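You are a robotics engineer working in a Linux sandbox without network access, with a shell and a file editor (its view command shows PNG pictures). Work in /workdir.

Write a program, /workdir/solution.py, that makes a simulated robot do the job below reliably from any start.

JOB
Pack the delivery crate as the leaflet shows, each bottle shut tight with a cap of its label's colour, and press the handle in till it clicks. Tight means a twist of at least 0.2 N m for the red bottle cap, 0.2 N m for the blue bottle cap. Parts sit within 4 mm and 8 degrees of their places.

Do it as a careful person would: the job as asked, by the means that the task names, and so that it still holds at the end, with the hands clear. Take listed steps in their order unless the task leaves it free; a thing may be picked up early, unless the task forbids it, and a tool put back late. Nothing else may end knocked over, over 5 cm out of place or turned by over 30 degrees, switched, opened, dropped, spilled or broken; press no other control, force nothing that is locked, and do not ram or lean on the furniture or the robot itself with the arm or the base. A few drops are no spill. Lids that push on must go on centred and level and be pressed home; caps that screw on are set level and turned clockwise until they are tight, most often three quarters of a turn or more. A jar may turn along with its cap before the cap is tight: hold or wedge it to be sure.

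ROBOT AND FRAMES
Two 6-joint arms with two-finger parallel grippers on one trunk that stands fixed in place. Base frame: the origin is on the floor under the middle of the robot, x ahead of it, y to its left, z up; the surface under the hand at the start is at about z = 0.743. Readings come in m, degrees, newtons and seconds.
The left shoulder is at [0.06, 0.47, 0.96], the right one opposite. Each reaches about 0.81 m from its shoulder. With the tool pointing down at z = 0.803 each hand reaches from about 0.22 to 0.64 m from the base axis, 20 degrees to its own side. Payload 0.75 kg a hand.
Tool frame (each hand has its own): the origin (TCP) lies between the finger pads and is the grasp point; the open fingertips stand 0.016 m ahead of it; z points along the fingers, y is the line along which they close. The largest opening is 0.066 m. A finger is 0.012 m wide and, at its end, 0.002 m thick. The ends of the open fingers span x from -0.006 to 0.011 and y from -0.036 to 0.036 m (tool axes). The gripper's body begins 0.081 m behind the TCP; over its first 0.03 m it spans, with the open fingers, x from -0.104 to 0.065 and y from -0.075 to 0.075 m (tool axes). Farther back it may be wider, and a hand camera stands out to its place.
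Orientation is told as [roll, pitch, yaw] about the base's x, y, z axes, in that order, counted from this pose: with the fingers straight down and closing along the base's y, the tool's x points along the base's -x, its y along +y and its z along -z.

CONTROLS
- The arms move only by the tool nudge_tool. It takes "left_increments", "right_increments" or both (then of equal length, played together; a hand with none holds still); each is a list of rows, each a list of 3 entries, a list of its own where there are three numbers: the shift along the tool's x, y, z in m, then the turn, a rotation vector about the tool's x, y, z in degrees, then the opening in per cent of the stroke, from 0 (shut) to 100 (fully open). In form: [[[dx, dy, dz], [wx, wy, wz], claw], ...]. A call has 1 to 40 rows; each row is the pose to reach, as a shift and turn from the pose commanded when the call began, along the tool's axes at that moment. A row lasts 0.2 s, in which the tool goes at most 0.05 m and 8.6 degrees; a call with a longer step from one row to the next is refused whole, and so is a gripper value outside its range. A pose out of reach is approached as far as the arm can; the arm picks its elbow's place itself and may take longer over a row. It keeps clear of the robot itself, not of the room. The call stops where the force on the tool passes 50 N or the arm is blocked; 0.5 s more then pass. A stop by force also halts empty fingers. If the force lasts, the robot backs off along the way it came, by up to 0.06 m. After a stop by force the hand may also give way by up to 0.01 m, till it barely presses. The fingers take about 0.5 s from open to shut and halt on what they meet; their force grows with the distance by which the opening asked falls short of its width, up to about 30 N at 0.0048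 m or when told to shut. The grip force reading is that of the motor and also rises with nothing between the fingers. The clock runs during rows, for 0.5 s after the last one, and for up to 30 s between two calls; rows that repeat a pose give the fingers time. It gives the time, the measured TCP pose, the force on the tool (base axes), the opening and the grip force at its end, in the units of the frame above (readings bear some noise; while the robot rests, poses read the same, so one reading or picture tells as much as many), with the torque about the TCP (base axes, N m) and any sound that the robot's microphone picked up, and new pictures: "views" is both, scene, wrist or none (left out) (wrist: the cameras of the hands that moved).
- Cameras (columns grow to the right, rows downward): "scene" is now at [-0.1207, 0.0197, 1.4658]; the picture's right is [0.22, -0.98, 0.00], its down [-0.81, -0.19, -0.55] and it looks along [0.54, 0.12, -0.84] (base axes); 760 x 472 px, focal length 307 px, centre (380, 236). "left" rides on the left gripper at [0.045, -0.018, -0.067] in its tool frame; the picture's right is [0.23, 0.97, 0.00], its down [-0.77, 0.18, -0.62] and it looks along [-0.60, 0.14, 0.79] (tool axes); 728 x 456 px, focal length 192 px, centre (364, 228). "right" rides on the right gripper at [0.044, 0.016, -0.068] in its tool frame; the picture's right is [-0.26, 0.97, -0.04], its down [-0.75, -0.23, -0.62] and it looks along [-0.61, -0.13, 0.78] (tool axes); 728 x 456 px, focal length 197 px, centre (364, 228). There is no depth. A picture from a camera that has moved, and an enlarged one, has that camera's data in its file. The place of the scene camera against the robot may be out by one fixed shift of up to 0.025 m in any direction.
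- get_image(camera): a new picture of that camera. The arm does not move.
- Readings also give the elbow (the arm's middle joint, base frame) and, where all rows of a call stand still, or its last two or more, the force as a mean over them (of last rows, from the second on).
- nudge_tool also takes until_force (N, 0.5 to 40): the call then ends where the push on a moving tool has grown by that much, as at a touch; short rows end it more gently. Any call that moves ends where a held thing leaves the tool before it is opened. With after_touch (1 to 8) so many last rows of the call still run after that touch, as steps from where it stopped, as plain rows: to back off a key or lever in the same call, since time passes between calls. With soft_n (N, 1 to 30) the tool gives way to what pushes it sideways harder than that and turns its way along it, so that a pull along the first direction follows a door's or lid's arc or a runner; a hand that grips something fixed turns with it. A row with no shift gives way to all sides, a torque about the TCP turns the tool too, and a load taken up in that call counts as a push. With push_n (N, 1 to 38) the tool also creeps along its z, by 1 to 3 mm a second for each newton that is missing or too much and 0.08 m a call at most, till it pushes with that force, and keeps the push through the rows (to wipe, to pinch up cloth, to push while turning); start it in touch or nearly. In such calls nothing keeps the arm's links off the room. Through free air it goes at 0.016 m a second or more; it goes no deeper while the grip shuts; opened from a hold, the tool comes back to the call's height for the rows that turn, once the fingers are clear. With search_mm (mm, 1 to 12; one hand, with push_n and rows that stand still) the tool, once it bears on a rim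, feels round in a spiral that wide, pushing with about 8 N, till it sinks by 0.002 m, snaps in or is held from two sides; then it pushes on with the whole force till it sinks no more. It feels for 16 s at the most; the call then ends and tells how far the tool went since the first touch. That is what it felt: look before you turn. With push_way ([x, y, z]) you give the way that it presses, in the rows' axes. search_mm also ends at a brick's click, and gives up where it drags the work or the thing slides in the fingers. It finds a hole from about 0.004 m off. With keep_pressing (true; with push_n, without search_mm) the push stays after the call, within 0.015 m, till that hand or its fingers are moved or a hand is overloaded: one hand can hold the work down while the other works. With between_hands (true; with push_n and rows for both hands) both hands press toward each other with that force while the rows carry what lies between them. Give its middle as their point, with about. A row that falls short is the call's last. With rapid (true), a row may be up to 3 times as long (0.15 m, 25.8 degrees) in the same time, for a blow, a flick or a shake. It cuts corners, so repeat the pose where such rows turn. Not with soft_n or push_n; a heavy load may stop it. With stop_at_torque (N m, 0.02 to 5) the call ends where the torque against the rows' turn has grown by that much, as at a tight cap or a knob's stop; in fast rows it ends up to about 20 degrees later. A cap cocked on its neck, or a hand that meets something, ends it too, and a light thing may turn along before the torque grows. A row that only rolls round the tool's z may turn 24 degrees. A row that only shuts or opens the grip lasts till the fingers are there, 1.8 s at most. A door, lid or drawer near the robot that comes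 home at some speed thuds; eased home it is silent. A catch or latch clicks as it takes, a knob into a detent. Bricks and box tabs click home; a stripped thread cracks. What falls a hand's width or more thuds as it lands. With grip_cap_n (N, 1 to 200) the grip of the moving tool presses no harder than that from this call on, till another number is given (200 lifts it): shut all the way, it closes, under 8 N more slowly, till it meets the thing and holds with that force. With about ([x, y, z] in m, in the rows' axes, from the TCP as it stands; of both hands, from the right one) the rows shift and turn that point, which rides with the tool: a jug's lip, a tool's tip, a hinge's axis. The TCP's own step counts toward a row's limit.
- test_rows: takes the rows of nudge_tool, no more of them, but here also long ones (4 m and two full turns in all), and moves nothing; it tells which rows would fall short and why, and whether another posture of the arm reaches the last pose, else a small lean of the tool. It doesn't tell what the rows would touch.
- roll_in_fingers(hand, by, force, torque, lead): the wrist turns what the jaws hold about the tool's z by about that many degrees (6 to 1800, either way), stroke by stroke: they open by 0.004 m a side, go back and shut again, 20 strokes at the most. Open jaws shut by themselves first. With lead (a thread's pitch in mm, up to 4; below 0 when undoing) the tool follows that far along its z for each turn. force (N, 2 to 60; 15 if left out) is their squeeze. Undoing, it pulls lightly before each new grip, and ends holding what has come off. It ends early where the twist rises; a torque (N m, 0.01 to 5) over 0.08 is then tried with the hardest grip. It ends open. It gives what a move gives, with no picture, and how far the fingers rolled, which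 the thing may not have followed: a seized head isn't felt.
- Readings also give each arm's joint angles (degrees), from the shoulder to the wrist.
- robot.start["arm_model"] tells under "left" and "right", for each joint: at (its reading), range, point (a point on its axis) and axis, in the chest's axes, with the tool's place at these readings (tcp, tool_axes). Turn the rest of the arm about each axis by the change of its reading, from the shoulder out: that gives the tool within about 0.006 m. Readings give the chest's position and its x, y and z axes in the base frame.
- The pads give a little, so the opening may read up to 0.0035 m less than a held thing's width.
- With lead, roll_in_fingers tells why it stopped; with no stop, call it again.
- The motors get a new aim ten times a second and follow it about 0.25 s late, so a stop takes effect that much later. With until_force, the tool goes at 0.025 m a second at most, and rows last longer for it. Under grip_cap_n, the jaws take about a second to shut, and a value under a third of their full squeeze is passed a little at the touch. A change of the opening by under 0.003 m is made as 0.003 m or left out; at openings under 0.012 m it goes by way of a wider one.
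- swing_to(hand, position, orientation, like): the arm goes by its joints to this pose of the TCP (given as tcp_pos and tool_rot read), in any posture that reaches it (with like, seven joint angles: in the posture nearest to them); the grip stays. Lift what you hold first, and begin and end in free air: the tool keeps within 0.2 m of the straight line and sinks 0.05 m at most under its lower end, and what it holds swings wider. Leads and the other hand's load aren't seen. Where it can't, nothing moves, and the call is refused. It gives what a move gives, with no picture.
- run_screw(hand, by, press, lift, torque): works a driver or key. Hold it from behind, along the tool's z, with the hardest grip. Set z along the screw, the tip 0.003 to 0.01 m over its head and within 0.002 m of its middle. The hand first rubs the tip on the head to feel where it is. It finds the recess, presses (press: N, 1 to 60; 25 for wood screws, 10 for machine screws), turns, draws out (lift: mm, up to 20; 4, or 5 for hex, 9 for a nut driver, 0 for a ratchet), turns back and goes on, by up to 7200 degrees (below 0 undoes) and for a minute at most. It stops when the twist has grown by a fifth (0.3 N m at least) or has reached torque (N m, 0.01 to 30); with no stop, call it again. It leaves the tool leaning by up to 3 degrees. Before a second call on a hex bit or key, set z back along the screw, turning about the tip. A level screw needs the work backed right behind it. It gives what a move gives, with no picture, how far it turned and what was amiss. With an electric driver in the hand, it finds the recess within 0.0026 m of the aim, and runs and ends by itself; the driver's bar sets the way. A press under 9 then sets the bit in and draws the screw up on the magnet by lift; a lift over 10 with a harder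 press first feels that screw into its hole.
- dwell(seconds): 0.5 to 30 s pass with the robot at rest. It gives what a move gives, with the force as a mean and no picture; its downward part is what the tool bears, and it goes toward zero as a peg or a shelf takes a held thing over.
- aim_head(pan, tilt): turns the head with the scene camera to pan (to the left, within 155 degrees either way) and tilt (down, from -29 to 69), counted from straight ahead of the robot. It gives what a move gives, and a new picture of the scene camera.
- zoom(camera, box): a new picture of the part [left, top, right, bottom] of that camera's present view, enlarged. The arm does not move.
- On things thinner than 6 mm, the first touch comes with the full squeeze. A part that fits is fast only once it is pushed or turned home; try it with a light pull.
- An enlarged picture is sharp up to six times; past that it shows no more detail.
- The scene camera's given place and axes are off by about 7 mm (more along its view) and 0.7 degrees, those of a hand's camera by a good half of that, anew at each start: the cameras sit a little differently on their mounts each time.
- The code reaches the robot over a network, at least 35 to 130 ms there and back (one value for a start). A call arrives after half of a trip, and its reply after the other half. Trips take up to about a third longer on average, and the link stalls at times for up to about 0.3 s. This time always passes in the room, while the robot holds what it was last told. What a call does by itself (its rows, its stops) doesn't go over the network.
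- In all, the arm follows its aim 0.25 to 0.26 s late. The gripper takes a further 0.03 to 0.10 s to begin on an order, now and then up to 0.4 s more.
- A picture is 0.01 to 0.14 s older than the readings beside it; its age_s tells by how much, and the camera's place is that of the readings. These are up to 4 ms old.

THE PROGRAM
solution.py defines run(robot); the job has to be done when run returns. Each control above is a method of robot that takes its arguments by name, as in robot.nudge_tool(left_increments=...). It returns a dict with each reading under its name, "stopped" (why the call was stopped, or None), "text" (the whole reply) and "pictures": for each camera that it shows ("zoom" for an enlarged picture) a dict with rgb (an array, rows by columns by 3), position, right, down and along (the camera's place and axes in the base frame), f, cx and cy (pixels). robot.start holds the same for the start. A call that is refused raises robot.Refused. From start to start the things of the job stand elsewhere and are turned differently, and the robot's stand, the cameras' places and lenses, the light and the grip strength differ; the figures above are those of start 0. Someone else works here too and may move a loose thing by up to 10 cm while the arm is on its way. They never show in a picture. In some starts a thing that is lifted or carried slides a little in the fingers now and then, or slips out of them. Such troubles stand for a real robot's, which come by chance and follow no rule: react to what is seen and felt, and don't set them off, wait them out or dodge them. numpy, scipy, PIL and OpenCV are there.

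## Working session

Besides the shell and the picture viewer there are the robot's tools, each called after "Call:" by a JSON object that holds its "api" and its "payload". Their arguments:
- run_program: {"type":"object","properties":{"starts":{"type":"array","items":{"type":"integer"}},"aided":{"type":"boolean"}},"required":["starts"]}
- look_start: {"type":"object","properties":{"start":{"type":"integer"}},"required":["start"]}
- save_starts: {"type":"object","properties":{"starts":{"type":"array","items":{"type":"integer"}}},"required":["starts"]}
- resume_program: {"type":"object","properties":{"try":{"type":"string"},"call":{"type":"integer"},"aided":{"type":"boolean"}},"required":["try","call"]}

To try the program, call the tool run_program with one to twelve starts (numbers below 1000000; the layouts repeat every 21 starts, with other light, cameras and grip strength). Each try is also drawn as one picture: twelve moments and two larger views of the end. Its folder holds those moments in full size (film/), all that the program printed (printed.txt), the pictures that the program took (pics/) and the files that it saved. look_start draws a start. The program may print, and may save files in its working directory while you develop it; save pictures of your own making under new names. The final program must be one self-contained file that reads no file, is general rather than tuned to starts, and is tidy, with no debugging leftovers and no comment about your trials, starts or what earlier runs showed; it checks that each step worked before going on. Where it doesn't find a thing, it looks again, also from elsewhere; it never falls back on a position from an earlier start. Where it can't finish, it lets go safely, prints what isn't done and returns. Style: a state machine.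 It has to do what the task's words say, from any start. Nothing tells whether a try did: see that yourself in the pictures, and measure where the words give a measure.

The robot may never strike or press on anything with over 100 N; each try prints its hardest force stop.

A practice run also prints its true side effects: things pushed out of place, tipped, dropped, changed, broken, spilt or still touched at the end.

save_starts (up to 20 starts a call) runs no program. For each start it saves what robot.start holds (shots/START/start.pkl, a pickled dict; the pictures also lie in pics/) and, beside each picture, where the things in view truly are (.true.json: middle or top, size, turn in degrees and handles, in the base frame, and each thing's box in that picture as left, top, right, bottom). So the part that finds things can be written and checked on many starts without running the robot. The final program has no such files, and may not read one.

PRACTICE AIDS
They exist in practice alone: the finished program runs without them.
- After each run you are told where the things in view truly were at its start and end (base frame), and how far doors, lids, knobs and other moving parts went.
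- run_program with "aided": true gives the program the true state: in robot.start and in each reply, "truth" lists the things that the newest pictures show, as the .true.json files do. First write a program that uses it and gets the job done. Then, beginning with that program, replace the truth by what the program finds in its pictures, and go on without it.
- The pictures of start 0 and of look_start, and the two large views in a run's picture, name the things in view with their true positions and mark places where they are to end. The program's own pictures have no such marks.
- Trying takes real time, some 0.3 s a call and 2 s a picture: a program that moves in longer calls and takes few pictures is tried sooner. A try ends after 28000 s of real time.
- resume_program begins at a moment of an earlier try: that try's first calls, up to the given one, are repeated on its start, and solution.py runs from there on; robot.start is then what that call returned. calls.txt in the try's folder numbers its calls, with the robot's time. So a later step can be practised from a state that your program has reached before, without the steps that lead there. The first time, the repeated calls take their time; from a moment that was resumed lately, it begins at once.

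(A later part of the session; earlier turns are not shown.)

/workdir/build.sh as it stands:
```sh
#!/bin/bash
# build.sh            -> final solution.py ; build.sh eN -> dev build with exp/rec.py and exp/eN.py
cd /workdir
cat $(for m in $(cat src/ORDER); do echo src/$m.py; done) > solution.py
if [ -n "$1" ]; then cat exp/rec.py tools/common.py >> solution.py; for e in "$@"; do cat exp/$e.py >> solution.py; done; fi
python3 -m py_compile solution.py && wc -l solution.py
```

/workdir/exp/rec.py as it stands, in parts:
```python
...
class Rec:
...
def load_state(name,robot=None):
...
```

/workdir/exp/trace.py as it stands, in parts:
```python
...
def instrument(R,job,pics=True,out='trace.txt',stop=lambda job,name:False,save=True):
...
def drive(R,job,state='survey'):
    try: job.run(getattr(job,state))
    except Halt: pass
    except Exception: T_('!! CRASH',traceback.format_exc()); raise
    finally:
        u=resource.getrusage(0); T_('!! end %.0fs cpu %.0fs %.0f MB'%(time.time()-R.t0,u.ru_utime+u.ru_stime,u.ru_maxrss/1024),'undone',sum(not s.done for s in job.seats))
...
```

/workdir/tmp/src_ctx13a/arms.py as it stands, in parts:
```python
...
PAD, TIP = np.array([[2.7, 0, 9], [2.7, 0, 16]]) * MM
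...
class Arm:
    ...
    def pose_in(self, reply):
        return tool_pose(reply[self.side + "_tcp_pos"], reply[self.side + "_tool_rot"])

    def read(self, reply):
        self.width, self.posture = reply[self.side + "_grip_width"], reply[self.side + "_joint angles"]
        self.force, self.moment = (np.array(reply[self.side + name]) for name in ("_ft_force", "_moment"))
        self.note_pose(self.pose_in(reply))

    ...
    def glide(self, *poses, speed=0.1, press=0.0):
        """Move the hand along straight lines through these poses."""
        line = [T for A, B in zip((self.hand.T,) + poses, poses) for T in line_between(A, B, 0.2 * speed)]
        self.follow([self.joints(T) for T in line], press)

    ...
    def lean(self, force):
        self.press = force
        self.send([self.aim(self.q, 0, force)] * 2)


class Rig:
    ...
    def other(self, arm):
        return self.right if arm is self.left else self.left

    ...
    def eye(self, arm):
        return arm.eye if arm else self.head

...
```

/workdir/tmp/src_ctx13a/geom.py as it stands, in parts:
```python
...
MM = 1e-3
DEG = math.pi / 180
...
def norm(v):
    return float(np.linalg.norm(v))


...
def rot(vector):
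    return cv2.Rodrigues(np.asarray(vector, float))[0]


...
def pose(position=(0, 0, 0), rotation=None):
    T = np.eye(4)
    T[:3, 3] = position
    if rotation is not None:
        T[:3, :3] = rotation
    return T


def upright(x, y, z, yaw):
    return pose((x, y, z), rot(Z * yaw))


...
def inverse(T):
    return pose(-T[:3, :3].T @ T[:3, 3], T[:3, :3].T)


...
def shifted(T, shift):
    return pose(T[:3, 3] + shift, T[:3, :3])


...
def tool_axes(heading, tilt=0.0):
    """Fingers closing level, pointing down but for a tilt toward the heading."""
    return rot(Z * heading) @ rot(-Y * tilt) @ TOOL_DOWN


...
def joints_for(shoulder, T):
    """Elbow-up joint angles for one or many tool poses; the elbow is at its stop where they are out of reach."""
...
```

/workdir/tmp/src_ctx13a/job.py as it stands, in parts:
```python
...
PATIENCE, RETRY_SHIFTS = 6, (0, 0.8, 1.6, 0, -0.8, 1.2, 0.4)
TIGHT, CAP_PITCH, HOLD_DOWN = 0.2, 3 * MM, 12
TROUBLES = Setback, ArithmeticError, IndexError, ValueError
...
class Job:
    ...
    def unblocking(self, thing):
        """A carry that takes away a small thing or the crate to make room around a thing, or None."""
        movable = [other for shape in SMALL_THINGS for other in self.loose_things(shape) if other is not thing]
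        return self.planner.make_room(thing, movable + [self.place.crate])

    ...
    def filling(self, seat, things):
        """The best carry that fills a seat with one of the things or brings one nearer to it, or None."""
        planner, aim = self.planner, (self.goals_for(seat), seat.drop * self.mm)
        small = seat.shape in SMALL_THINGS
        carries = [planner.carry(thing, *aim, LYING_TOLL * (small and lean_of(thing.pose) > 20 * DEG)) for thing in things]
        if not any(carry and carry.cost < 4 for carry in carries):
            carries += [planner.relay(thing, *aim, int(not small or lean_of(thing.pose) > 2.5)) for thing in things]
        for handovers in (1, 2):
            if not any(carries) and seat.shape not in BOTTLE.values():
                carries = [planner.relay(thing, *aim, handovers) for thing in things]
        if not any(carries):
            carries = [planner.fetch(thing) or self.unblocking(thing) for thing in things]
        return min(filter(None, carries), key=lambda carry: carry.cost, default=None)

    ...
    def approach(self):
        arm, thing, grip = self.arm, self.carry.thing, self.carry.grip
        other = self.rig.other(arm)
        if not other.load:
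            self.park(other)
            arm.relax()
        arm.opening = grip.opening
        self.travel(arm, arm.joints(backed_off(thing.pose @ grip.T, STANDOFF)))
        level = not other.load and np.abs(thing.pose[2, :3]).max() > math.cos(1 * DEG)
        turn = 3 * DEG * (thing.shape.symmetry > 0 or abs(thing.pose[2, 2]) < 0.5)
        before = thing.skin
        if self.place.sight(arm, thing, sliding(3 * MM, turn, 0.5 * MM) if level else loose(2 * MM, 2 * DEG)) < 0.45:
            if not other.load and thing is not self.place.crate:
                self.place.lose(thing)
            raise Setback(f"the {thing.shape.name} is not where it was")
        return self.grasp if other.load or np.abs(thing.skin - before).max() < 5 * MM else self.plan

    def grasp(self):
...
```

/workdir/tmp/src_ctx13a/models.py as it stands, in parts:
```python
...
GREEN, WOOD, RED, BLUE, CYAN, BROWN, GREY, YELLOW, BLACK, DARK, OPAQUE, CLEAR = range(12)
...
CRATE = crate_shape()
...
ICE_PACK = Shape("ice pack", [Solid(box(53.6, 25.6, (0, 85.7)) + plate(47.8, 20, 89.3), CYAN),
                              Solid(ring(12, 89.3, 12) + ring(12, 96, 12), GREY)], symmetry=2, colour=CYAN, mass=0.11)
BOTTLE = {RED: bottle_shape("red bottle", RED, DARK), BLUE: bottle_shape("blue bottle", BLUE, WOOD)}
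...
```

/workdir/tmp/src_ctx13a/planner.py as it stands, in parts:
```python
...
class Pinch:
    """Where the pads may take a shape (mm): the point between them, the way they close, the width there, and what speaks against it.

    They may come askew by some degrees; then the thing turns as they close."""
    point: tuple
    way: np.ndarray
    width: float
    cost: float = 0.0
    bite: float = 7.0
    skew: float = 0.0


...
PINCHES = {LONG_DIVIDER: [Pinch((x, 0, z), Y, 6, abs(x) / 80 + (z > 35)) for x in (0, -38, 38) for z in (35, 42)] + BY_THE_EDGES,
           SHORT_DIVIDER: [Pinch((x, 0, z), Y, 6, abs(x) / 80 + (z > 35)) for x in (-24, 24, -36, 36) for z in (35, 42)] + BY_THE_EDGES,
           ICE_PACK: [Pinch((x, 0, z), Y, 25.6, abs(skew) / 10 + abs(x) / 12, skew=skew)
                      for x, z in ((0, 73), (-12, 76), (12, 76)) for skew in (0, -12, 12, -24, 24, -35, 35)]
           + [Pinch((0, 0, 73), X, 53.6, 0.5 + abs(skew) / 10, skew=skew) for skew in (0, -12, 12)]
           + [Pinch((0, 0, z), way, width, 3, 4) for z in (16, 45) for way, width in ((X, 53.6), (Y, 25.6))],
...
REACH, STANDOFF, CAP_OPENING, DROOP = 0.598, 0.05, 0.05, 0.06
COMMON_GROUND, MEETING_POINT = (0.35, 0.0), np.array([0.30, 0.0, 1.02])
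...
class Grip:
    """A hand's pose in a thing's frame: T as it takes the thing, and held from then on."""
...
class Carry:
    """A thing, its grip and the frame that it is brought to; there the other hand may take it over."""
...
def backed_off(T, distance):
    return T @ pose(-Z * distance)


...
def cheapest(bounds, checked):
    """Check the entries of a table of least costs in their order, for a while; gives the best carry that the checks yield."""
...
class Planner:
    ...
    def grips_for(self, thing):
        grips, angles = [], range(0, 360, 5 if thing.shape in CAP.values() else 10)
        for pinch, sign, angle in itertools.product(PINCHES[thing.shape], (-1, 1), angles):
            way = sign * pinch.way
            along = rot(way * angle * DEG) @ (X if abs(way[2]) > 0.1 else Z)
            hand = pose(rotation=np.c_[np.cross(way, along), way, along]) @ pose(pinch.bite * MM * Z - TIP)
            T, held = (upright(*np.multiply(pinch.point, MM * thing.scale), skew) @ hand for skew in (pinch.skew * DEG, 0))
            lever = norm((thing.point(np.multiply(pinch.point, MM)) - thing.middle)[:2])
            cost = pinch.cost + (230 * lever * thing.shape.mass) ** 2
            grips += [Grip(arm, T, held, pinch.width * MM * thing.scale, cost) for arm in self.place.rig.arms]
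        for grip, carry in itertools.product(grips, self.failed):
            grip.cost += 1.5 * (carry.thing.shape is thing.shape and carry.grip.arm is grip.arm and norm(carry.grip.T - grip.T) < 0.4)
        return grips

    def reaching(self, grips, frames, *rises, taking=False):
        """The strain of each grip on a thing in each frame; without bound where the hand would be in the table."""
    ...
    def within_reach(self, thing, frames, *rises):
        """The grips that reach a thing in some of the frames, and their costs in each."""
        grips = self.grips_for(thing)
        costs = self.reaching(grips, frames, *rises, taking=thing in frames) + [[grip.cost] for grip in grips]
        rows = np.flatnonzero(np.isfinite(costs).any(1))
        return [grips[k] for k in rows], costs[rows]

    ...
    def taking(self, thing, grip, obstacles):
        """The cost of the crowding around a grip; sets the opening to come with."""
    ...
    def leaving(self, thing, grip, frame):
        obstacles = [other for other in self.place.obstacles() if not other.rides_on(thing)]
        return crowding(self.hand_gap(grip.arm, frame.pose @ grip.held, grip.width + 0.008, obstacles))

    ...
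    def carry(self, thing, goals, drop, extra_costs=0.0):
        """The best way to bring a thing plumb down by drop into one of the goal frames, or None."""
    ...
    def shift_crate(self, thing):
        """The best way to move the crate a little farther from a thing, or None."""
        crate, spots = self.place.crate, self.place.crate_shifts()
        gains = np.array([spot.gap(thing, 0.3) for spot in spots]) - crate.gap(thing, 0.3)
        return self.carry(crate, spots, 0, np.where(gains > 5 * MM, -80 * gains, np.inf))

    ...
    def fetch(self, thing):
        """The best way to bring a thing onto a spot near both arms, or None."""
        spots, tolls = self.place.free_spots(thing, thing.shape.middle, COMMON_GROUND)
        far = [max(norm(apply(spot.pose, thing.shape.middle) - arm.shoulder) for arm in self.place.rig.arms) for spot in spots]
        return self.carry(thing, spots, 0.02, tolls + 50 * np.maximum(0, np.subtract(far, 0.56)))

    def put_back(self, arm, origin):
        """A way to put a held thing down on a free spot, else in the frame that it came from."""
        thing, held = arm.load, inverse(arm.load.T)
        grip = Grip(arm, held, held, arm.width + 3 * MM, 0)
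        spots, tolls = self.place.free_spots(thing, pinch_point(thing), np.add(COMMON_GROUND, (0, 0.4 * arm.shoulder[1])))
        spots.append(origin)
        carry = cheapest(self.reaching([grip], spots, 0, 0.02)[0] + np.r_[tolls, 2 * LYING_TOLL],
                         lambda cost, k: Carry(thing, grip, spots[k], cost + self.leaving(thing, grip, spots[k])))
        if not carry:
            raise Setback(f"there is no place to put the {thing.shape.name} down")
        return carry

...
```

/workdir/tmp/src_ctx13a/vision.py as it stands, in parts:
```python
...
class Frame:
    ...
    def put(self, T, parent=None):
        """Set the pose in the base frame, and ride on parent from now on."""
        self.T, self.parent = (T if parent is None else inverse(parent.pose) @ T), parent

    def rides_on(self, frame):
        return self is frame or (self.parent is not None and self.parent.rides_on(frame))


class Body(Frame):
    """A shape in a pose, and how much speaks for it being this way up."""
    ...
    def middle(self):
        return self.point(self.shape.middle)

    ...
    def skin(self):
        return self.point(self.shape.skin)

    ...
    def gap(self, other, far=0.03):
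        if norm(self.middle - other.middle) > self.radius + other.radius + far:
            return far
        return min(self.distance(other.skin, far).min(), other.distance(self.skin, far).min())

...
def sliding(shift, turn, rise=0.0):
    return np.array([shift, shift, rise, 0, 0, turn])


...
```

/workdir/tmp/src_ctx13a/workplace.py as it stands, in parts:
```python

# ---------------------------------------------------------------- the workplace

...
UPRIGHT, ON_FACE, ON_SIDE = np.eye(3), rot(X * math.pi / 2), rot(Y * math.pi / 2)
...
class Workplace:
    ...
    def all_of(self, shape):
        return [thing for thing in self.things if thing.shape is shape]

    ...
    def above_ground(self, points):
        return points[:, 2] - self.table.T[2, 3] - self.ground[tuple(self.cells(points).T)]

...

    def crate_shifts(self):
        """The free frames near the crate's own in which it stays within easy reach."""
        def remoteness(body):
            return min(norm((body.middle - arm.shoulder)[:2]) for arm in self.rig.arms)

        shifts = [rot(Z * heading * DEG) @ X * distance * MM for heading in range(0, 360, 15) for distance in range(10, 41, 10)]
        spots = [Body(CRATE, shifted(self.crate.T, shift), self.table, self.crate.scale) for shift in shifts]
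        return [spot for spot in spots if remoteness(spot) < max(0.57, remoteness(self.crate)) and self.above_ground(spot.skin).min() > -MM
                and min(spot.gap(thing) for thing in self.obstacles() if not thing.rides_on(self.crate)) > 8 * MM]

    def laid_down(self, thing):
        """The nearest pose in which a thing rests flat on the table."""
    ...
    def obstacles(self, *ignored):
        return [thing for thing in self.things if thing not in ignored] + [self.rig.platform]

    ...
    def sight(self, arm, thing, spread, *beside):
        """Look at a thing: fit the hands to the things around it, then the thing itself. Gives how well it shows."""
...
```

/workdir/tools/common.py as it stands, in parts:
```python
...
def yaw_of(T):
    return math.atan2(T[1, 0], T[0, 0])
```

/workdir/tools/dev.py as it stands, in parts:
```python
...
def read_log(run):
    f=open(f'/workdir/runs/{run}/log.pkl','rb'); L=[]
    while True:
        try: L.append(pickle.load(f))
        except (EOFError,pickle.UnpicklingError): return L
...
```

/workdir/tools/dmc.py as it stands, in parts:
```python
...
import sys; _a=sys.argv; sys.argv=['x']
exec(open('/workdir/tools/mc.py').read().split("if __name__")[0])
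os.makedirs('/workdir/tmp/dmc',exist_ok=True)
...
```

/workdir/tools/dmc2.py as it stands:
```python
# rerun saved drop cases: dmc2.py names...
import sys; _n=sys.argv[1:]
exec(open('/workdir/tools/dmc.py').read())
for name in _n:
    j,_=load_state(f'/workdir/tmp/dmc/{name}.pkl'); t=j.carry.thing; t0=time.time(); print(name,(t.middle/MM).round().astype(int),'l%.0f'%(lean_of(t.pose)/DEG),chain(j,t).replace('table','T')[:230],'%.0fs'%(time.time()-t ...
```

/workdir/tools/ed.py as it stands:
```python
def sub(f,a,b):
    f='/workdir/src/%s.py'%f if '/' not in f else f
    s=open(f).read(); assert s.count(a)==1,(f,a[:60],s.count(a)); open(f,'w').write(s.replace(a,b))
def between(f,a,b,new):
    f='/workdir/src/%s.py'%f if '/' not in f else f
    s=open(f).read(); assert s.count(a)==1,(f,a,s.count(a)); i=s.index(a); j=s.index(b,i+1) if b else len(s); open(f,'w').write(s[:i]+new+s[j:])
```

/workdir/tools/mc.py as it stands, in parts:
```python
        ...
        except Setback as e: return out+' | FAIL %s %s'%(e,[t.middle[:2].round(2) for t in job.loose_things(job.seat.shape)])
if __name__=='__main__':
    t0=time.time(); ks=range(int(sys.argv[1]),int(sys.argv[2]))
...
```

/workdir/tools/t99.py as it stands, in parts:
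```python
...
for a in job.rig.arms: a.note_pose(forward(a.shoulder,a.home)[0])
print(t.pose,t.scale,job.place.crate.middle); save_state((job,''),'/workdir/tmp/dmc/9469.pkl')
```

```bash
cd /workdir && export OMP_NUM_THREADS=1 && cat > tools/far.py <<'E'
# share of far-lying poses (alone on the table) that some grip reaches
import sys; sys.argv=['x']
exec(open('/workdir/tools/mc.py').read().split("if __name__")[0])
j,_=load_state('/workdir/tmp/dmc/9469.pkl'); w=j.place
t=j.carry.thing; print(t.pose.round(2), w.crate.pose[:3,3], yaw_of(w.crate.pose)/DEG)
for name,s,rest in (('IP side',ICE_PACK,ON_SIDE),('IP face',ICE_PACK,ON_FACE),('bottle',BOTTLE[RED],ON_FACE)):
    t=w.all_of(s)[0]
    for x,y in ((.58,0),(.62,0),(.65,-.025),(.65,.1),(.7,.1)):
        out=''
        for yaw in range(0,360,20):
            R=rot(Z*yaw*DEG)@rest; t.put(pose(np.r_[x,y,0]-R@s.middle*t.scale,R),w.table); t.put(w.laid_down(t),w.table)
            grips,costs=j.planner.within_reach(t,[t],0,.03)
            out+='#' if any(j.planner.taking(t,grips[k],[w.rig.platform])<math.inf for k in np.argsort(costs[:,0])[:60]) else '.'
        print(name,x,y,out,flush=True)
E
time python3 tools/far.py
```

```text
[[-0.    0.97  0.23  0.64]
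 [ 0.    0.23 -0.97  0.02]
 [-1.    0.   -0.    0.77]
 [ 0.    0.    0.    1.  ]] [ 0.44 -0.04  0.74] -95.33696326282814
IP side 0.58 0 ##################
IP side 0.62 0 .#################
IP side 0.65 -0.025 .###.#########..##
IP side 0.65 0.1 ##################
IP side 0.7 0.1 #....######....###
IP face 0.58 0 .########.########
IP face 0.62 0 .#######...##..##.
IP face 0.65 -0.025 ......##.......##.
IP face 0.65 0.1 .#####....#####...
IP face 0.7 0.1 ..###......###....
bottle 0.58 0 ##################
bottle 0.62 0 ##################
bottle 0.65 -0.025 ##....##.#########
bottle 0.65 0.1 ##################
bottle 0.7 0.1 ..###...#########.
real	0m35.682s
user	0m35.442s
sys	0m0.100s
```

```bash
cd /workdir && export OMP_NUM_THREADS=1 && diff -r src tmp/src_ctx13a && PYTHONPATH=tools python3 - <<'E'
from ed import sub
sub('planner','''        for pinch, sign, angle in itertools.product(PINCHES[thing.shape], (-1, 1), angles):
''','''        up = np.eye(3)[np.abs(thing.pose[2, :3]).argmax()]
        pinches = [pinch for pinch in PINCHES[thing.shape] if not (pinch.skew and pinch.way @ up)]
        for pinch, sign, angle in itertools.product(pinches, (-1, 1), angles):
''')
sub('planner','''(upright(*np.multiply(pinch.point, MM * thing.scale), skew) @ hand for skew in (pinch.skew * DEG, 0))''',
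'''(pose(np.multiply(pinch.point, MM * thing.scale), rot(up * skew)) @ hand for skew in (pinch.skew * DEG, 0))''')
sub('planner','They may come askew by some degrees; then the thing turns as they close.','They may come askew by some degrees; then the thing turns about the upright as they close.')
E
sed -n 1,12p tools/dev.py; time python3 tools/far.py; python3 tools/dmc2.py 9469 42_5_IP 44_5_IP
```

```text
import sys,pickle,os,time,json
sys.path.insert(0,'/workdir/tools')
for _m in open('/workdir/src/ORDER').read().split():
    exec(compile(open(f'/workdir/src/{_m}.py').read(),f'src/{_m}.py','exec'))
np.set_printoptions(suppress=True,linewidth=200,precision=2)
exec(open('/workdir/tools/common.py').read())
exec(open('/workdir/exp/rec.py').read())
def read_log(run):
    f=open(f'/workdir/runs/{run}/log.pkl','rb'); L=[]
    while True:
        try: L.append(pickle.load(f))
        except (EOFError,pickle.UnpicklingError): return L
[[-0.    0.97  0.23  0.64]
 [ 0.    0.23 -0.97  0.02]
 [-1.    0.   -0.    0.77]
 [ 0.    0.    0.    1.  ]] [ 0.44 -0.04  0.74] -95.33696326282814
IP side 0.58 0 ##################
IP side 0.62 0 .#################
IP side 0.65 -0.025 .###..########..##
IP side 0.65 0.1 #...########..####
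IP side 0.7 0.1 #....######....###
IP face 0.58 0 ##################
IP face 0.62 0 .#######..########
IP face 0.65 -0.025 ......##......###.
IP face 0.65 0.1 .#####....#####...
IP face 0.7 0.1 ..###......###....
bottle 0.58 0 ##################
bottle 0.62 0 ##################
bottle 0.65 -0.025 ##....##.#########
bottle 0.65 0.1 ##################
bottle 0.7 0.1 ..###...#########.
9469 [651 -26 768] l90  |FAIL [ 0.65 -0.03] 9s
42_5_IP [640  46 755] l90  |RB[2] l w31 t30/30>T0 |C[-2] l w11 t0/0>T0 |RB[1] l w31 t10/10>T0 |FAIL [0.64 0.05] 25s
44_5_IP [639  14 753] l90  |FAIL [0.64 0.01] 5s
real	0m25.166s
user	0m24.927s
sys	0m0.118s
```

```bash
cd /workdir && export OMP_NUM_THREADS=1 && PYTHONPATH=tools python3 - <<'E'
from ed import sub
sub('planner','''           + [Pinch((0, 0, z), way, width, 3, 4) for z in (16, 45) for way, width in ((X, 53.6), (Y, 25.6))],
''','''           + [Pinch((0, 0, z), way, width, 3 + abs(skew) / 10, 4, skew) for z in (16, 45)
              for way, width, skews in ((X, 53.6, (0, -12, 12)), (Y, 25.6, (0, -18, 18, -35, 35))) for skew in skews],
''')
E
time python3 tools/far.py; python3 tools/dmc2.py 9469 42_5_IP 44_5_IP
```

```text
[[-0.    0.97  0.23  0.64]
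 [ 0.    0.23 -0.97  0.02]
 [-1.    0.   -0.    0.77]
 [ 0.    0.    0.    1.  ]] [ 0.44 -0.04  0.74] -95.33696326282814
IP side 0.58 0 ##################
IP side 0.62 0 ##################
IP side 0.65 -0.025 #####.############
IP side 0.65 0.1 ###.########.#####
IP side 0.7 0.1 ##...######...####
IP face 0.58 0 ##################
IP face 0.62 0 .########.########
IP face 0.65 -0.025 ..##.####.....###.
IP face 0.65 0.1 .#####....#####...
IP face 0.7 0.1 ..###......###....
bottle 0.58 0 ##################
bottle 0.62 0 ##################
bottle 0.65 -0.025 ##....##.#########
bottle 0.65 0.1 ##################
bottle 0.7 0.1 ..###...#########.
9469 [651 -26 768] l90  |BB[3] l w32 t50/50>T0 TAU 8.5>7.4(80) |C[-2] r w12 t0/0>T0 |IP[22] l w27 t50/50>T90 |IP[6] l w27 t30/60>T0 |IP[1] l w27 t20/20>SEAT 54s
42_5_IP [640  46 755] l90  |RB[2] l w31 t30/30>T0 |C[-2] l w11 t0/0>T0 |IP[13] l w55 t30/30>air r w26 t61/29>air l w26 t62/10>SEAT 25s
44_5_IP [639  14 753] l90  |RB[3] r w29 t30/30>T0 |RB[3] r w29 t20/20>T0 |IP[11] r w51 t50/69>air l w24 t69/0>SEAT 18s
real	0m29.993s
user	0m29.901s
sys	0m0.072s
```

```bash
cd /workdir && grep -n "def tool_axes" -A6 src/geom.py; grep -n "^class Body" -A45 src/models.py | sed -n 1,50p; grep -n "FINGERS" -B1 -A3 src/models.py; cat tools/dry.py; cat exp/rec.py | head -60; sed -n 258,275p runs/071_start9469/calls.txt | cut -c1-150
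```

```text
104:def tool_axes(heading, tilt=0.0):
105-    """Fingers closing level, pointing down but for a tilt toward the heading."""
106-    return rot(Z * heading) @ rot(-Y * tilt) @ TOOL_DOWN
107-
108-
109-def forward(shoulder, q):
110-    """Tool pose, joint axes and points on them, for joint angles counted as on the right arm."""
147-HANDLE = handle_shape()
148:FINGERS = {s: finger_shape(s) for s in (-1, 1)}
149-PALM = Shape("palm", [Solid(box((-32, 36), 156, (-118, -80)), OPAQUE),
150-                      Solid(box((-108, -30), 50, (-152, -94)), OPAQUE),
151-                      Solid(box((-34, 24), 60, (-225, -118)), OPAQUE)])
ROUTES=[]
def teleport(job,arm,q):
    P=job.planner.route(arm,q); ROUTES.extend([[(arm.tool(x)@arm.load.T) for x in [arm.q]+P]] if arm.load else []); arm.note_pose(forward(arm.shoulder,q)[0])
def dry_carry(job):
    c=job.carry; t=c.thing; out=''
    while c:
        arm=c.grip.arm; o=job.rig.other(arm); job.carry=c
        out+=' %s w%.0f t%.0f/%.0f>%s'%(arm.side[0],c.grip.width/MM,180-lean_of(t.pose@c.grip.T)/DEG,180-lean_of(c.goal.pose@c.grip.T)/DEG,'air' if c.onward else 'SEAT' if job.depth else 'table%.0f'%(lean_of(c.goal.pose)/DEG))
        try:
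            if not o.load and not o.at_home: teleport(job,o,o.home)
            arm.opening=arm.width=c.grip.opening; teleport(job,arm,arm.joints(backed_off(t.pose@c.grip.T,STANDOFF)))
            arm.note_pose(forward(arm.shoulder,arm.joints(t.pose@c.grip.T))[0]); arm.opening=0; arm.width=c.grip.width; t.put(t.pose@c.grip.T@inverse(c.grip.held),arm.hand); arm.load=t
            if t.shape is CRATE: pass
            elif o.load:
                o.load=None; o.opening=o.width=o.width+.02; o.note_pose(forward(o.shoulder,o.joints(backed_off(o.hand.T,STANDOFF)))[0]); teleport(job,o,o.home)
            else:
                t0=arm.torques(arm.q)[1]; ps=job.planner.lift_off(arm); d=norm((ps[-1]-arm.hand.T)[:2,3]); arm.note_pose(forward(arm.shoulder,arm.joints(ps[-1]))[0])
                if t0>7.6: out+=' TAU %.1f>%.1f(%.0f)'%(t0,arm.torques(arm.q)[1],d/MM)
            if t.shape is not CRATE: teleport(job,arm,arm.joints(job.hand_at(0 if c.onward else job.hover)))
        except Setback as e: out+=' NOWAY(load %s)'%bool(arm.load); arm.load=t; o.load=None; t.T=inverse(c.grip.held)
        arm.note_pose(forward(arm.shoulder,arm.joints(job.hand_at(0)))[0])
        last,c=c,c.onward
    t.put(last.goal.pose,last.goal.parent); arm.load=None; arm.opening=arm.width=arm.width+.012; arm.note_pose(forward(arm.shoulder,arm.joints(backed_off(arm.hand.T,STANDOFF)))[0])
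    if job.depth: job.seat.thing,job.seat.done=t,True
    return out
Workplace.glance=lambda w:[]; Workplace.take_stock=lambda w,v:0

# ---- dev harness: records calls, saves/restores state
import pickle, time, sys, types, io, os
np.set_printoptions(suppress=True,linewidth=200,precision=2)
def _slim(r):
    r=dict(r)
    if r.get('pictures'): r['pictures']={k:{**v,'rgb':cv2.imencode('.png',v['rgb'],[cv2.IMWRITE_PNG_COMPRESSION,1])[1]} for k,v in r['pictures'].items()}
    return r
class Rec:
    def __init__(s,robot):
        s.r=robot; s.start=robot.start; s.Refused=robot.Refused; s.n=0; s.f=open('log.pkl','wb'); s.truth=robot.start.get('truth'); s.last=robot.start; s.t0=time.time()
        pickle.dump(('start',{},_slim(robot.start)),s.f)
    def __getattr__(s,n):
        def f(**k):
            try: r=getattr(s.r,n)(**k)
            except s.Refused as e:
                pickle.dump((n,k,{'refused':str(e)}),s.f); s.f.flush(); s.n+=1; raise
            s.n+=1
            if r.get('truth'): s.truth=r['truth']
            if 'time' in r: s.last=r
            pickle.dump((n,k,_slim(r)),s.f); s.f.flush(); return r
        return f
def _named():
    d={}
    for k,v in list(globals().items()):
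        if isinstance(v,type) and v.__module__==Frame.__module__ or isinstance(v,Shape) and k.isupper(): d[k]=v
        elif isinstance(v,dict) and k.isupper(): d.update({f'{k}[{a}]':b for a,b in v.items() if isinstance(b,Shape)})
    return d
def save_state(obj,name):
    ids={id(v):k for k,v in _named().items()}
    class P(pickle.Pickler):
        def persistent_id(s,o): return 'ROBOT' if type(o).__name__ in('Rec','Replay','PicReplay') else ids.get(id(o))
    with open(name,'wb') as f: P(f).dump(obj)
def load_state(name,robot=None):
    d=_named(); d['ROBOT']=robot
    class U(pickle.Unpickler):
        def persistent_load(s,k): return d[k]
    o=U(open(name,'rb')).load()
    if isinstance(o,tuple) and hasattr(o[0],'place'): o[0].place.__dict__.setdefault('last_seen',{}); o[0].place.__dict__.setdefault('random',np.random.default_rng(0))
    if isinstance(o,tuple) and hasattr(o[0],'rig'): [a.__dict__.setdefault('press',0.0) for a in o[0].rig.arms]
    if isinstance(o,tuple) and hasattr(o[0],'rig'): o[0].__dict__.setdefault('skid',np.zeros(3)); o[0].__dict__.setdefault('origin',None)
    return o
def extra(r): return [l for l in r['text'].split('\n') if l and not l.startswith(('left','right','chest','head','time'))]
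UN=np.r_[[MM]*3,[DEG]*3]
def shots(name,w,pics,bodies=None):
    sheet([overlay(p,bodies or w.things,w.things) for p in pics],len(pics),name+'.png')
def rel(b,T): return step_to(np.eye(4),inverse(T)@b.pose)/UN
258 337.4 s nudge_tool
259 338.2 s swing_to
260 339.2 s nudge_tool
261 340.3 s nudge_tool
262 341.5 s nudge_tool
263 345.6 s nudge_tool
264 349.5 s nudge_tool
265 350.9 s nudge_tool
266 351.9 s dwell
267 352.0 s zoom
268 352.1 s get_image
269 352.3 s get_image
270 352.5 s zoom
271 352.8 s zoom
272 352.8 s zoom
273 352.9 s zoom
274 353.0 s zoom
275 353.1 s zoom
```

```bash
cd /workdir && export OMP_NUM_THREADS=1 && cp src/planner.py tmp/planner_skew.py && cp tmp/src_ctx13a/planner.py src/planner.py && PYTHONPATH=tools python3 - <<'E'
from ed import sub
sub('workplace','''    def crate_shifts(self):
        """The free frames near the crate's own in which it stays within easy reach."""
''','''    def shifts(self, thing):
        """The free frames near a thing's own in which it is within easy reach, or nearer to that."""
''')
sub('workplace','''        spots = [Body(CRATE, shifted(self.crate.T, shift), self.table, self.crate.scale) for shift in shifts]
        return [spot for spot in spots if remoteness(spot) < max(0.57, remoteness(self.crate)) and self.above_ground(spot.skin).min() > -MM
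                and min(spot.gap(thing) for thing in self.obstacles() if not thing.rides_on(self.crate)) > 8 * MM]
''','''        rest = inverse(self.table.T) @ self.laid_down(thing)
        spots = [Body(thing.shape, shifted(rest, shift), self.table, thing.scale) for shift in shifts]
        return [spot for spot in spots if remoteness(spot) < max(0.57, remoteness(thing)) and self.above_ground(spot.skin).min() > -MM
                and min(spot.gap(other) for other in self.obstacles() if not other.rides_on(thing)) > 8 * MM]
''')
sub('planner','self.place.crate, self.place.crate_shifts()','self.place.crate, self.place.shifts(self.place.crate)')
sub('planner','''    def put_back(self, arm, origin):
''','''    def draw_in(self, thing):
        """The best way to draw a thing nearer over the table with the fingertips on its top, or None."""
        def checked(cost, g, k):
            return Carry(thing, grips[g], spots[k], cost + sum(self.leaving(thing, grips[g], frame) for frame in (thing, spots[k])))

        top, spots = inverse(thing.pose) @ pose((*thing.middle[:2], thing.skin[:, 2].max() + 5 * MM)), self.place.shifts(thing)
        leans = itertools.product(range(0, 360, 10), range(-70, 71, 10))
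        touches = [top @ pose(rotation=tool_axes(heading * DEG, tilt * DEG)) @ pose(-TIP) for heading, tilt in leans]
        grips = [Grip(arm, T, T, 0, 0, 0.01) for arm in self.place.rig.arms for T in touches]
        gains = norm(thing.middle[:2] - COMMON_GROUND) - np.array([norm(spot.middle[:2] - COMMON_GROUND) for spot in spots])
        costs = self.reaching(grips, [thing], 0, 0.03) + self.reaching(grips, spots, 0)
        return cheapest(costs + np.where(gains > 0.01, -80 * gains, np.inf), checked)

    def put_back(self, arm, origin):
''')
sub('job','planner.fetch(thing) or self.unblocking(thing) for','planner.fetch(thing) or self.unblocking(thing) or planner.draw_in(thing) for')
sub('job','''        return self.grasp if other.load or np.abs(thing.skin - before).max() < 5 * MM else self.plan
''','''        if not other.load and np.abs(thing.skin - before).max() >= 5 * MM:
            return self.plan
        return self.grasp if grip.width else self.draw_in

    def draw_in(self):
        """Lean on a thing that no grip reaches, and draw it nearer."""
        arm, thing, touch = self.arm, self.carry.thing, self.carry.grip.T
        arm.glide(shifted(thing.pose @ touch, 0.01 * Z), thing.pose @ touch, speed=0.04)
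        arm.lean(DRAWING)
        arm.glide(self.carry.goal.pose @ touch, speed=0.02, press=DRAWING)
        arm.lean(0)
        thing.T = shifted(thing.T, (arm.hand.T - thing.pose @ touch)[:3, 3] * (1, 1, 0))
        arm.glide(backed_off(arm.hand.T, STANDOFF), speed=0.06)
        self.place.sight(arm, thing, sliding(5 * MM, 5 * DEG))
        return self.plan
''')
sub('job','TIGHT, CAP_PITCH, HOLD_DOWN = 0.2, 3 * MM, 12','TIGHT, CAP_PITCH, HOLD_DOWN, DRAWING = 0.2, 3 * MM, 12, 6')
E
python3 tools/dmc2.py 9469 42_5_IP 44_5_IP > tmp/x1.txt & python3 tools/dmc2.py 46_7_RB 5_3_SD 9_9_BB 47_8_BB; wait; cat tmp/x1.txt
```

```text
46_7_RB [587 119 758] l90  |RB[3] r w29 t20/20>T0 |RB[1] l w29 t20/20>SEAT |BB[1] r w29 t30/30>SEAT |C[-0] l w11 t10/10>T0 |C[0] l w11 t10/10>T0 |RB[-1] l w0 t30/30>T90 |RB[28] l w51 t30/30>T90 |RB[17] l w51 t40/50>T0 |RB[0] l w29 t10/10>SEAT 41s
5_3_SD [242 258 737] l90  |SD[-2] l w0 t20/20>T90 |SD[-2] l w0 t20/20>T90 |SD[-2] l w0 t20/20>T90 |SD[-1] l w0 t20/20>T90 |SD[-1] l w0 t20/20>T90 |SD[-2] l w0 t0/0>T90 |SD[8] r w50 t10/45>air l w6 t43/20>SEAT 84s
9_9_BB [637 -20 776] l90  |C[-1] l w11 t10/10>T0 |C[-0] l w11 t10/10>T0 |BB[-0] r w0 t40/40>T90 TAU 8.3>7.3(90) |BB[20] r w55 t50/50>T90 TAU 8.0>8.0(0) |BB[23] r w55 t10/80>T0 |BB[1] r w31 t30/30>SEAT 30s
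47_8_BB [585   6 762] l90  |C[-1] l w12 t10/10>T0 |BB[2] r w0 t40/40>T90 TAU 8.2>7.4(100) |FAIL [ 0.57 -0.02] 11s
9469 [651 -26 768] l90  |IP[1] r w0 t50/50>T90 |IP[13] r w27 t45/60>T0 |IP[1] l w27 t20/20>SEAT 19s
42_5_IP [640  46 755] l90  |RB[2] l w31 t30/30>T0 |C[-2] l w11 t0/0>T0 |RB[1] l w31 t10/10>T0 |IP[2] l w0 t40/40>T90 |IP[11] l w55 t30/65>air r w26 t37/35>air l w26 t48/10>SEAT 66s
44_5_IP [639  14 753] l90  |FAIL [0.64 0.01] 14s
```

```bash
cd /workdir && cat > exp/e24.py <<'E'
def run(robot):
    R=Rec(robot); R.n=265; job,_=load_state('/workdir/tmp/dmc/9469.pkl',R)
    print([np.abs(a.q-joints_for(a.shoulder,a.pose_in(robot.start))).max()/DEG for a in job.rig.arms])
    for a in job.rig.arms: a.read(robot.start); a.commanded=None
    job.giving_up=False
    for s in job.seats: s.rounds=0
    done=sum(s.done for s in job.seats)
    instrument(R,job,pics=True,stop=lambda j,n:n=='plan' and sum(s.done for s in j.seats)>done or R.n>520); drive(R,job,'plan')
E
./build.sh trace e24
```

```text
2691 solution.py
```

Call:
{"api": "resume_program", "payload": {"try": "071_start9469", "call": 265, "aided": true}}

```text
start 9469: the program crashed; ended at 351 s after 0 calls; force stops 0; side effects: none; picture: runs/073_start9469/film.png
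truly, at the start (base frame, m): long divider middle [0.505, 0.209, 0.773], turned -132.0 degrees; short divider middle [0.473, 0.238, 0.773], turned 48.0 degrees; ice pack middle [0.621, 0.016, 0.792], turned 31.0 degrees; short divider middle [0.442, 0.267, 0.773], turned 48.0 degrees; ice pack middle [0.601, -0.13, 0.792], turned 178.0 degrees; black coffee bottle middle [0.622, 0.194, 0.814], turned -117.0 degrees; black coffee bottle middle [0.514, -0.301, 0.814], turned 50.0 degrees; milk coffee bottle middle [0.656, -0.326, 0.814], turned -49.0 degrees; milk coffee bottle middle [0.693, 0.088, 0.814], turned -83.0 degrees; red bottle cap middle [0.304, -0.052, 0.749], turned 68.0 degrees; red bottle cap middle [0.282, 0.053, 0.749], turned 155.0 degrees; blue bottle cap middle [0.371, 0.142, 0.749], turned -7.0 degrees; blue bottle cap middle [0.235, -0.189, 0.749], turned -3.0 degrees; carrying handle middle [0.36, -0.279, 0.751], turned -104.0 degrees; gold drip filter middle [0.446, -0.479, 0.77], turned -128.0 degrees; red drip filter middle [0.32, -0.44, 0.77], turned -103.0 degrees
truly, at the end (base frame, m): long divider middle [0.436, -0.04, 0.778], turned 85.0 degrees; short divider middle [0.434, -0.058, 0.778], turned -5.0 degrees; ice pack middle [0.651, -0.025, 0.769], turned 13.0 degrees; short divider middle [0.438, -0.021, 0.778], turned 175.0 degrees; ice pack middle [0.471, -0.042, 0.802], turned -95.0 degrees; black coffee bottle middle [0.622, 0.194, 0.814], turned -117.0 degrees; black coffee bottle middle [0.514, -0.301, 0.814], turned 50.0 degrees; milk coffee bottle middle [0.656, -0.326, 0.814], turned -49.0 degrees; milk coffee bottle middle [0.693, 0.088, 0.814], turned -83.0 degrees; red bottle cap middle [0.304, -0.052, 0.749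], turned 68.0 degrees; red bottle cap middle [0.282, 0.053, 0.749], turned 155.0 degrees; blue bottle cap middle [0.371, 0.142, 0.749], turned -7.0 degrees; blue bottle cap middle [0.235, -0.189, 0.749], turned -3.0 degrees; carrying handle middle [0.36, -0.279, 0.751], turned -104.0 degrees; red drip filter middle [0.32, -0.44, 0.77], turned -103.0 degrees; blue drip filter middle [0.218, -0.416, 0.77], turned -103.0 degrees
[np.float64(0.3922622473880355), np.float64(0.4509465055383503)]
Traceback (most recent call last):
  File "solution.py", line 1123, in call
    reply = getattr(self.robot, control)(**arguments)
            ~~~~~~~^^^^^^^^^^^^^^^^^^^^^
AttributeError: 'NoneType' object has no attribute 'dwell'

During handling of the above exception, another exception occurred:

Traceback (most recent call last):
  File "solution.py", line 2691, in run
    instrument(R,job,pics=True,stop=lambda j,n:n=='plan' and sum(s.done for s in j.seats)>done or R.n>520); drive(R,job,'plan')
                                                                                                            ~~~~~^^^^^^^^^^^^^^
  File "solution.py", line 2673, in drive
    try: job.run(getattr(job,state))
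         ~~~~~~~^^^^^^^^^^^^^^^^^^^^
  File "solution.py", line 2111, in run
    state = state()
  File "solution.py", line 2664, in f
    try: return o(j)
                ~^^^
  File "solution.py", line 2165, in plan
    self.place.take_stock(self.place.glance())
                          ~~~~~~~~~~~~~~~~~^^
  File "solution.py", line 1270, in glance
    return [self.rig.shoot(box=self.rig.box_around(WORK_SPACE))] + [self.steadied(self.rig.shoot(arm)) for arm in self.rig.arms]
            ~~~~~~~~~~~~~~^^^^^^^^^^^^^^^^^^^^^^^^^^^^^^^^^^^^^
  File "solution.py", line 1150, in shoot
    self.call("dwell", seconds=0.5)
    ~~~~~~~~~^^^^^^^^^^^^^^^^^^^^^^
  File "solution.py", line 2645, in f
    r=o(s,c,**k)
  File "solution.py", line 1124, in call
    except self.robot.Refused as refusal:
           ^^^^^^^^^^^^^^^^^^
AttributeError: 'NoneType' object has no attribute 'Refused'
```

```bash
cd /workdir && sed -i 's/    job.giving_up=False/    job.giving_up=False; job.rig.robot=R/' exp/e24.py && ./build.sh trace e24
```

```text
2691 solution.py
```

Call:
{"api": "resume_program", "payload": {"try": "071_start9469", "call": 265, "aided": true}}

```text
start 9469: the program ran to its end; ended at 724 s after 240 calls; force stops 0; side effects: none; picture: runs/074_start9469/film.png
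truly, at the start (base frame, m): long divider middle [0.505, 0.209, 0.773], turned -132.0 degrees; short divider middle [0.473, 0.238, 0.773], turned 48.0 degrees; ice pack middle [0.621, 0.016, 0.792], turned 31.0 degrees; short divider middle [0.442, 0.267, 0.773], turned 48.0 degrees; ice pack middle [0.601, -0.13, 0.792], turned 178.0 degrees; black coffee bottle middle [0.622, 0.194, 0.814], turned -117.0 degrees; black coffee bottle middle [0.514, -0.301, 0.814], turned 50.0 degrees; milk coffee bottle middle [0.656, -0.326, 0.814], turned -49.0 degrees; milk coffee bottle middle [0.693, 0.088, 0.814], turned -83.0 degrees; red bottle cap middle [0.304, -0.052, 0.749], turned 68.0 degrees; red bottle cap middle [0.282, 0.053, 0.749], turned 155.0 degrees; blue bottle cap middle [0.371, 0.142, 0.749], turned -7.0 degrees; blue bottle cap middle [0.235, -0.189, 0.749], turned -3.0 degrees; carrying handle middle [0.36, -0.279, 0.751], turned -104.0 degrees; gold drip filter middle [0.446, -0.479, 0.77], turned -128.0 degrees; red drip filter middle [0.32, -0.44, 0.77], turned -103.0 degrees
truly, at the end (base frame, m): long divider middle [0.431, -0.042, 0.778], turned 82.0 degrees; short divider middle [0.428, -0.06, 0.778], turned -8.0 degrees; ice pack middle [0.663, -0.021, 0.769], turned 13.0 degrees; short divider middle [0.434, -0.023, 0.778], turned 172.0 degrees; ice pack middle [0.463, -0.047, 0.802], turned -98.0 degrees; black coffee bottle middle [0.622, 0.194, 0.814], turned -117.0 degrees; black coffee bottle middle [0.514, -0.301, 0.814], turned 50.0 degrees; milk coffee bottle middle [0.656, -0.326, 0.814], turned -49.0 degrees; milk coffee bottle middle [0.693, 0.088, 0.814], turned -83.0 degrees; red bottle cap middle [0.304, -0.052, 0.749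], turned 68.0 degrees; red bottle cap middle [0.282, 0.053, 0.749], turned 155.0 degrees; blue bottle cap middle [0.371, 0.142, 0.749], turned -7.0 degrees; blue bottle cap middle [0.235, -0.189, 0.749], turned -3.0 degrees; carrying handle middle [0.36, -0.279, 0.751], turned -104.0 degrees; red drip filter middle [0.32, -0.44, 0.77], turned -103.0 degrees; blue drip filter middle [0.218, -0.416, 0.77], turned -103.0 degrees
[np.float64(0.3922622473880355), np.float64(0.4509465055383503)]
plan: no hand can bring the ice pack
plan: no hand can bring the ice pack
plan: no hand can bring the ice pack
plan: no hand can bring the ice pack
plan: no hand can bring the ice pack
plan: no hand can bring the ice pack
not done: ice pack, red bottle, red bottle, blue bottle, blue bottle, red cap, red cap, blue cap, blue cap, handle
```

```bash
cd /workdir && head -70 runs/074_start9469/trace.txt | cut -c1-130; ls runs/074_start9469/*.jpg | head -20
```

```text
265 PLAN
269 APPROACH right IP cost 1.1 open 10 tilt 50 50 table
275 fit 0.81 ok off [1.0 28.6 27.2 0 0 0]
278 move err [-5.9 -4.8 -25.6 -1.8 2.0 0.2] F [8 6 -2] w 9.2
284 fit 0.86 ok IP[0 36.1 24.4 -0.1 0 0] off [1.0 29.4 27.3 -0.1 0 0]
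284 PLAN
287 APPROACH right IP cost 1.0 open 10 tilt 50 50 table
289 move err [3.7 -3.2 -1.2 0 0 -0.2] F [-6 -2 1] w 9.2
293 fit 0.86 ok off [0.3 28.4 27.0 0 0 0]
296 move err [-5.0 -4.9 -25.5 -1.9 2.2 0.3] F [7 6 -2] w 9.2
302 fit 0.91 ok IP[0 35.8 23.4 0.1 0 0] off [0.3 29.8 26.9 0.1 0 0]
302 PLAN
305 APPROACH right IP cost 0.9 open 10 tilt 50 50 table
307 move err [4.0 -1.5 -0.4 -0.2 0.2 -0.2] F [-5 -4 2] w 9.2
311 fit 0.85 ok off [0.2 29.2 27.1 0.1 0 0]
314 move err [-5.9 -5.1 -26.4 -1.8 2.1 0.1] F [7 6 -2] w 9.2
320 fit 0.89 ok IP[0 36.9 23.7 0.1 0 0] off [0.2 30.3 26.9 0.2 0 0]
320 PLAN
323 APPROACH right IP cost 1.0 open 10 tilt 50 50 table
325 move err [1.4 -3.7 -0.5 0.1 0 -0.6] F [-5 -3 1] w 9.2
329 fit 0.86 ok off [0.1 29.4 27.4 -0.1 0 0]
332 move err [-5.9 -4.9 -25.5 -1.9 2.2 0.4] F [6 6 -2] w 9.2
338 fit 0.88 ok IP[0 37.2 24.0 0.1 0 0] off [0.1 30.2 27.2 0.1 0 0]
338 PLAN
341 APPROACH right IP cost 1.0 open 10 tilt 50 50 table
347 fit 0.84 ok off [0 29.2 27.2 0 0 0]
350 move err [-5.3 -4.8 -25.6 -1.7 2.0 0.3] F [7 5 -2] w 9.2
356 fit 0.89 ok IP[0 36.2 24.1 0.1 0 0] off [0 29.8 27.1 0 0 0]
356 PLAN
359 APPROACH right IP cost 0.9 open 10 tilt 50 50 table
365 fit 0.84 ok off [0 35.4 18.7 0 0 0]
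368 move err [-5.4 -5.6 -25.1 -1.6 2.1 0] F [7 5 -2] w 9.2
374 fit 0.89 ok IP[0 43.3 15.1 -0.1 0 0] off [0 36.5 18.8 -0.1 0 0]
374 PLAN
377 APPROACH right IP cost 0.9 open 10 tilt 50 50 table
383 fit 0.85 ok off [0.1 35.4 18.6 0.1 0 0]
386 move err [-4.4 -5.1 -24.9 -1.7 2.4 0] F [6 5 -2] w 9.2
392 fit 0.89 ok IP[0 41.9 14.6 -0.2 0 0] off [0.1 36.7 18.4 -0.1 0 0]
392 PLAN
395 APPROACH right IP cost 0.9 open 10 tilt 50 50 table
401 fit 0.85 ok off [0.3 35.5 18.8 0.1 0 0]
404 move err [-5.7 -6.1 -26.1 -1.8 2.2 0.1] F [7 5 -3] w 9.2
410 fit 0.86 ok IP[0 43.4 14.8 -0.4 0 0] off [0.3 36.5 18.8 -0.4 0 0]
410 PLAN
413 APPROACH right IP cost 0.8 open 10 tilt 50 50 table
419 fit 0.83 ok off [0.2 35.3 18.9 0.2 0 0]
422 move err [-4.6 -5.2 -26.1 -1.8 2.1 0.2] F [8 6 -2] w 9.2
428 fit 0.89 ok IP[0 41.6 15.2 -0.2 0 0] off [0.2 35.8 18.9 0 0 0]
428 PLAN
431 APPROACH right IP cost 0.8 open 10 tilt 50 50 table
437 fit 0.84 ok off [0.1 35.2 18.9 0.1 0 0]
440 move err [-6.1 -4.8 -25.2 -1.7 2.2 0.2] F [6 4 -2] w 9.2
446 fit 0.88 ok IP[0 43.1 15.8 -0.2 0 0] off [0.1 36.7 18.9 -0.1 0 0]
446 PLAN
449 APPROACH right IP cost 0.9 open 10 tilt 50 50 table
455 fit 0.86 ok off [0.1 35.2 18.9 0.1 0 0]
458 move err [-6.4 -4.0 -25.8 -1.8 2.3 0.1] F [7 5 -3] w 9.2
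464 fit 0.90 ok IP[0 43.5 16.6 -0.2 0 0] off [0.1 36.4 19.0 -0.2 0 0]
464 PLAN
467 APPROACH right IP cost 2.5 open 10 tilt 60 60 table
473 fit 0.85 ok off [0.5 38.7 -11.2 -0.1 0 0]
476 move err [-4.4 -4.3 -23.2 -1.6 1.7 -0.1] F [5 2 -3] w 9.2
482 fit 0.84 ok IP[0 44.9 -14.2 0 0 0] off [0.5 38.7 -11.2 -0.1 0 0]
482 PLAN
485 !! SETBACK no hand can bring the ice pack
485 RECOVER
489 PLAN
493 !! SETBACK no hand can bring the ice pack
493 RECOVER
493 PLAN
runs/074_start9469/a275.jpg
runs/074_start9469/a284.jpg
runs/074_start9469/a293.jpg
runs/074_start9469/a302.jpg
runs/074_start9469/a311.jpg
runs/074_start9469/a320.jpg
runs/074_start9469/a329.jpg
runs/074_start9469/a338.jpg
runs/074_start9469/a347.jpg
runs/074_start9469/a356.jpg
runs/074_start9469/a365.jpg
runs/074_start9469/a374.jpg
runs/074_start9469/a383.jpg
runs/074_start9469/a392.jpg
runs/074_start9469/a401.jpg
runs/074_start9469/a410.jpg
runs/074_start9469/a419.jpg
runs/074_start9469/a428.jpg
runs/074_start9469/a437.jpg
runs/074_start9469/a446.jpg
```

```bash
cd /workdir && python3 - <<'E'
import cv2, numpy as np
a=[cv2.imread(f'runs/074_start9469/a{n}.jpg') for n in (275,284)]
im=np.vstack(a); cv2.imwrite('tmp/t1.png',cv2.resize(im,None,fx=.7,fy=.7,interpolation=cv2.INTER_AREA))
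E
cat > tmp/t130.py <<'E'
exec(open('/workdir/tools/dev.py').read())
L=read_log('074_start9469')
for i,(n,k,r) in enumerate(L[:22]):
    if n=='nudge_tool': print(i+265,np.array(r['right_tcp_pos'])*1000,r['right_ft_force'],r.get('heard'))
E
python3 tmp/t130.py
```

```text
271 [616.9 -59.8 842.8] [-6.6, -4.1, 0.6] None
276 [650.4 -36.  809.3] [-6.5, -4.4, 2.6] None
277 [650.  -36.1 809.3] [-3.2, -2.0, 5.0] None
278 [609.8 -23.1 784.4] [8.0, 5.5, -2.4] None
279 [609.9 -22.6 785. ] [2.6, 2.2, -0.3] None
280 [583.8 -49.  819.2] [5.1, 3.4, -2.5] None
```

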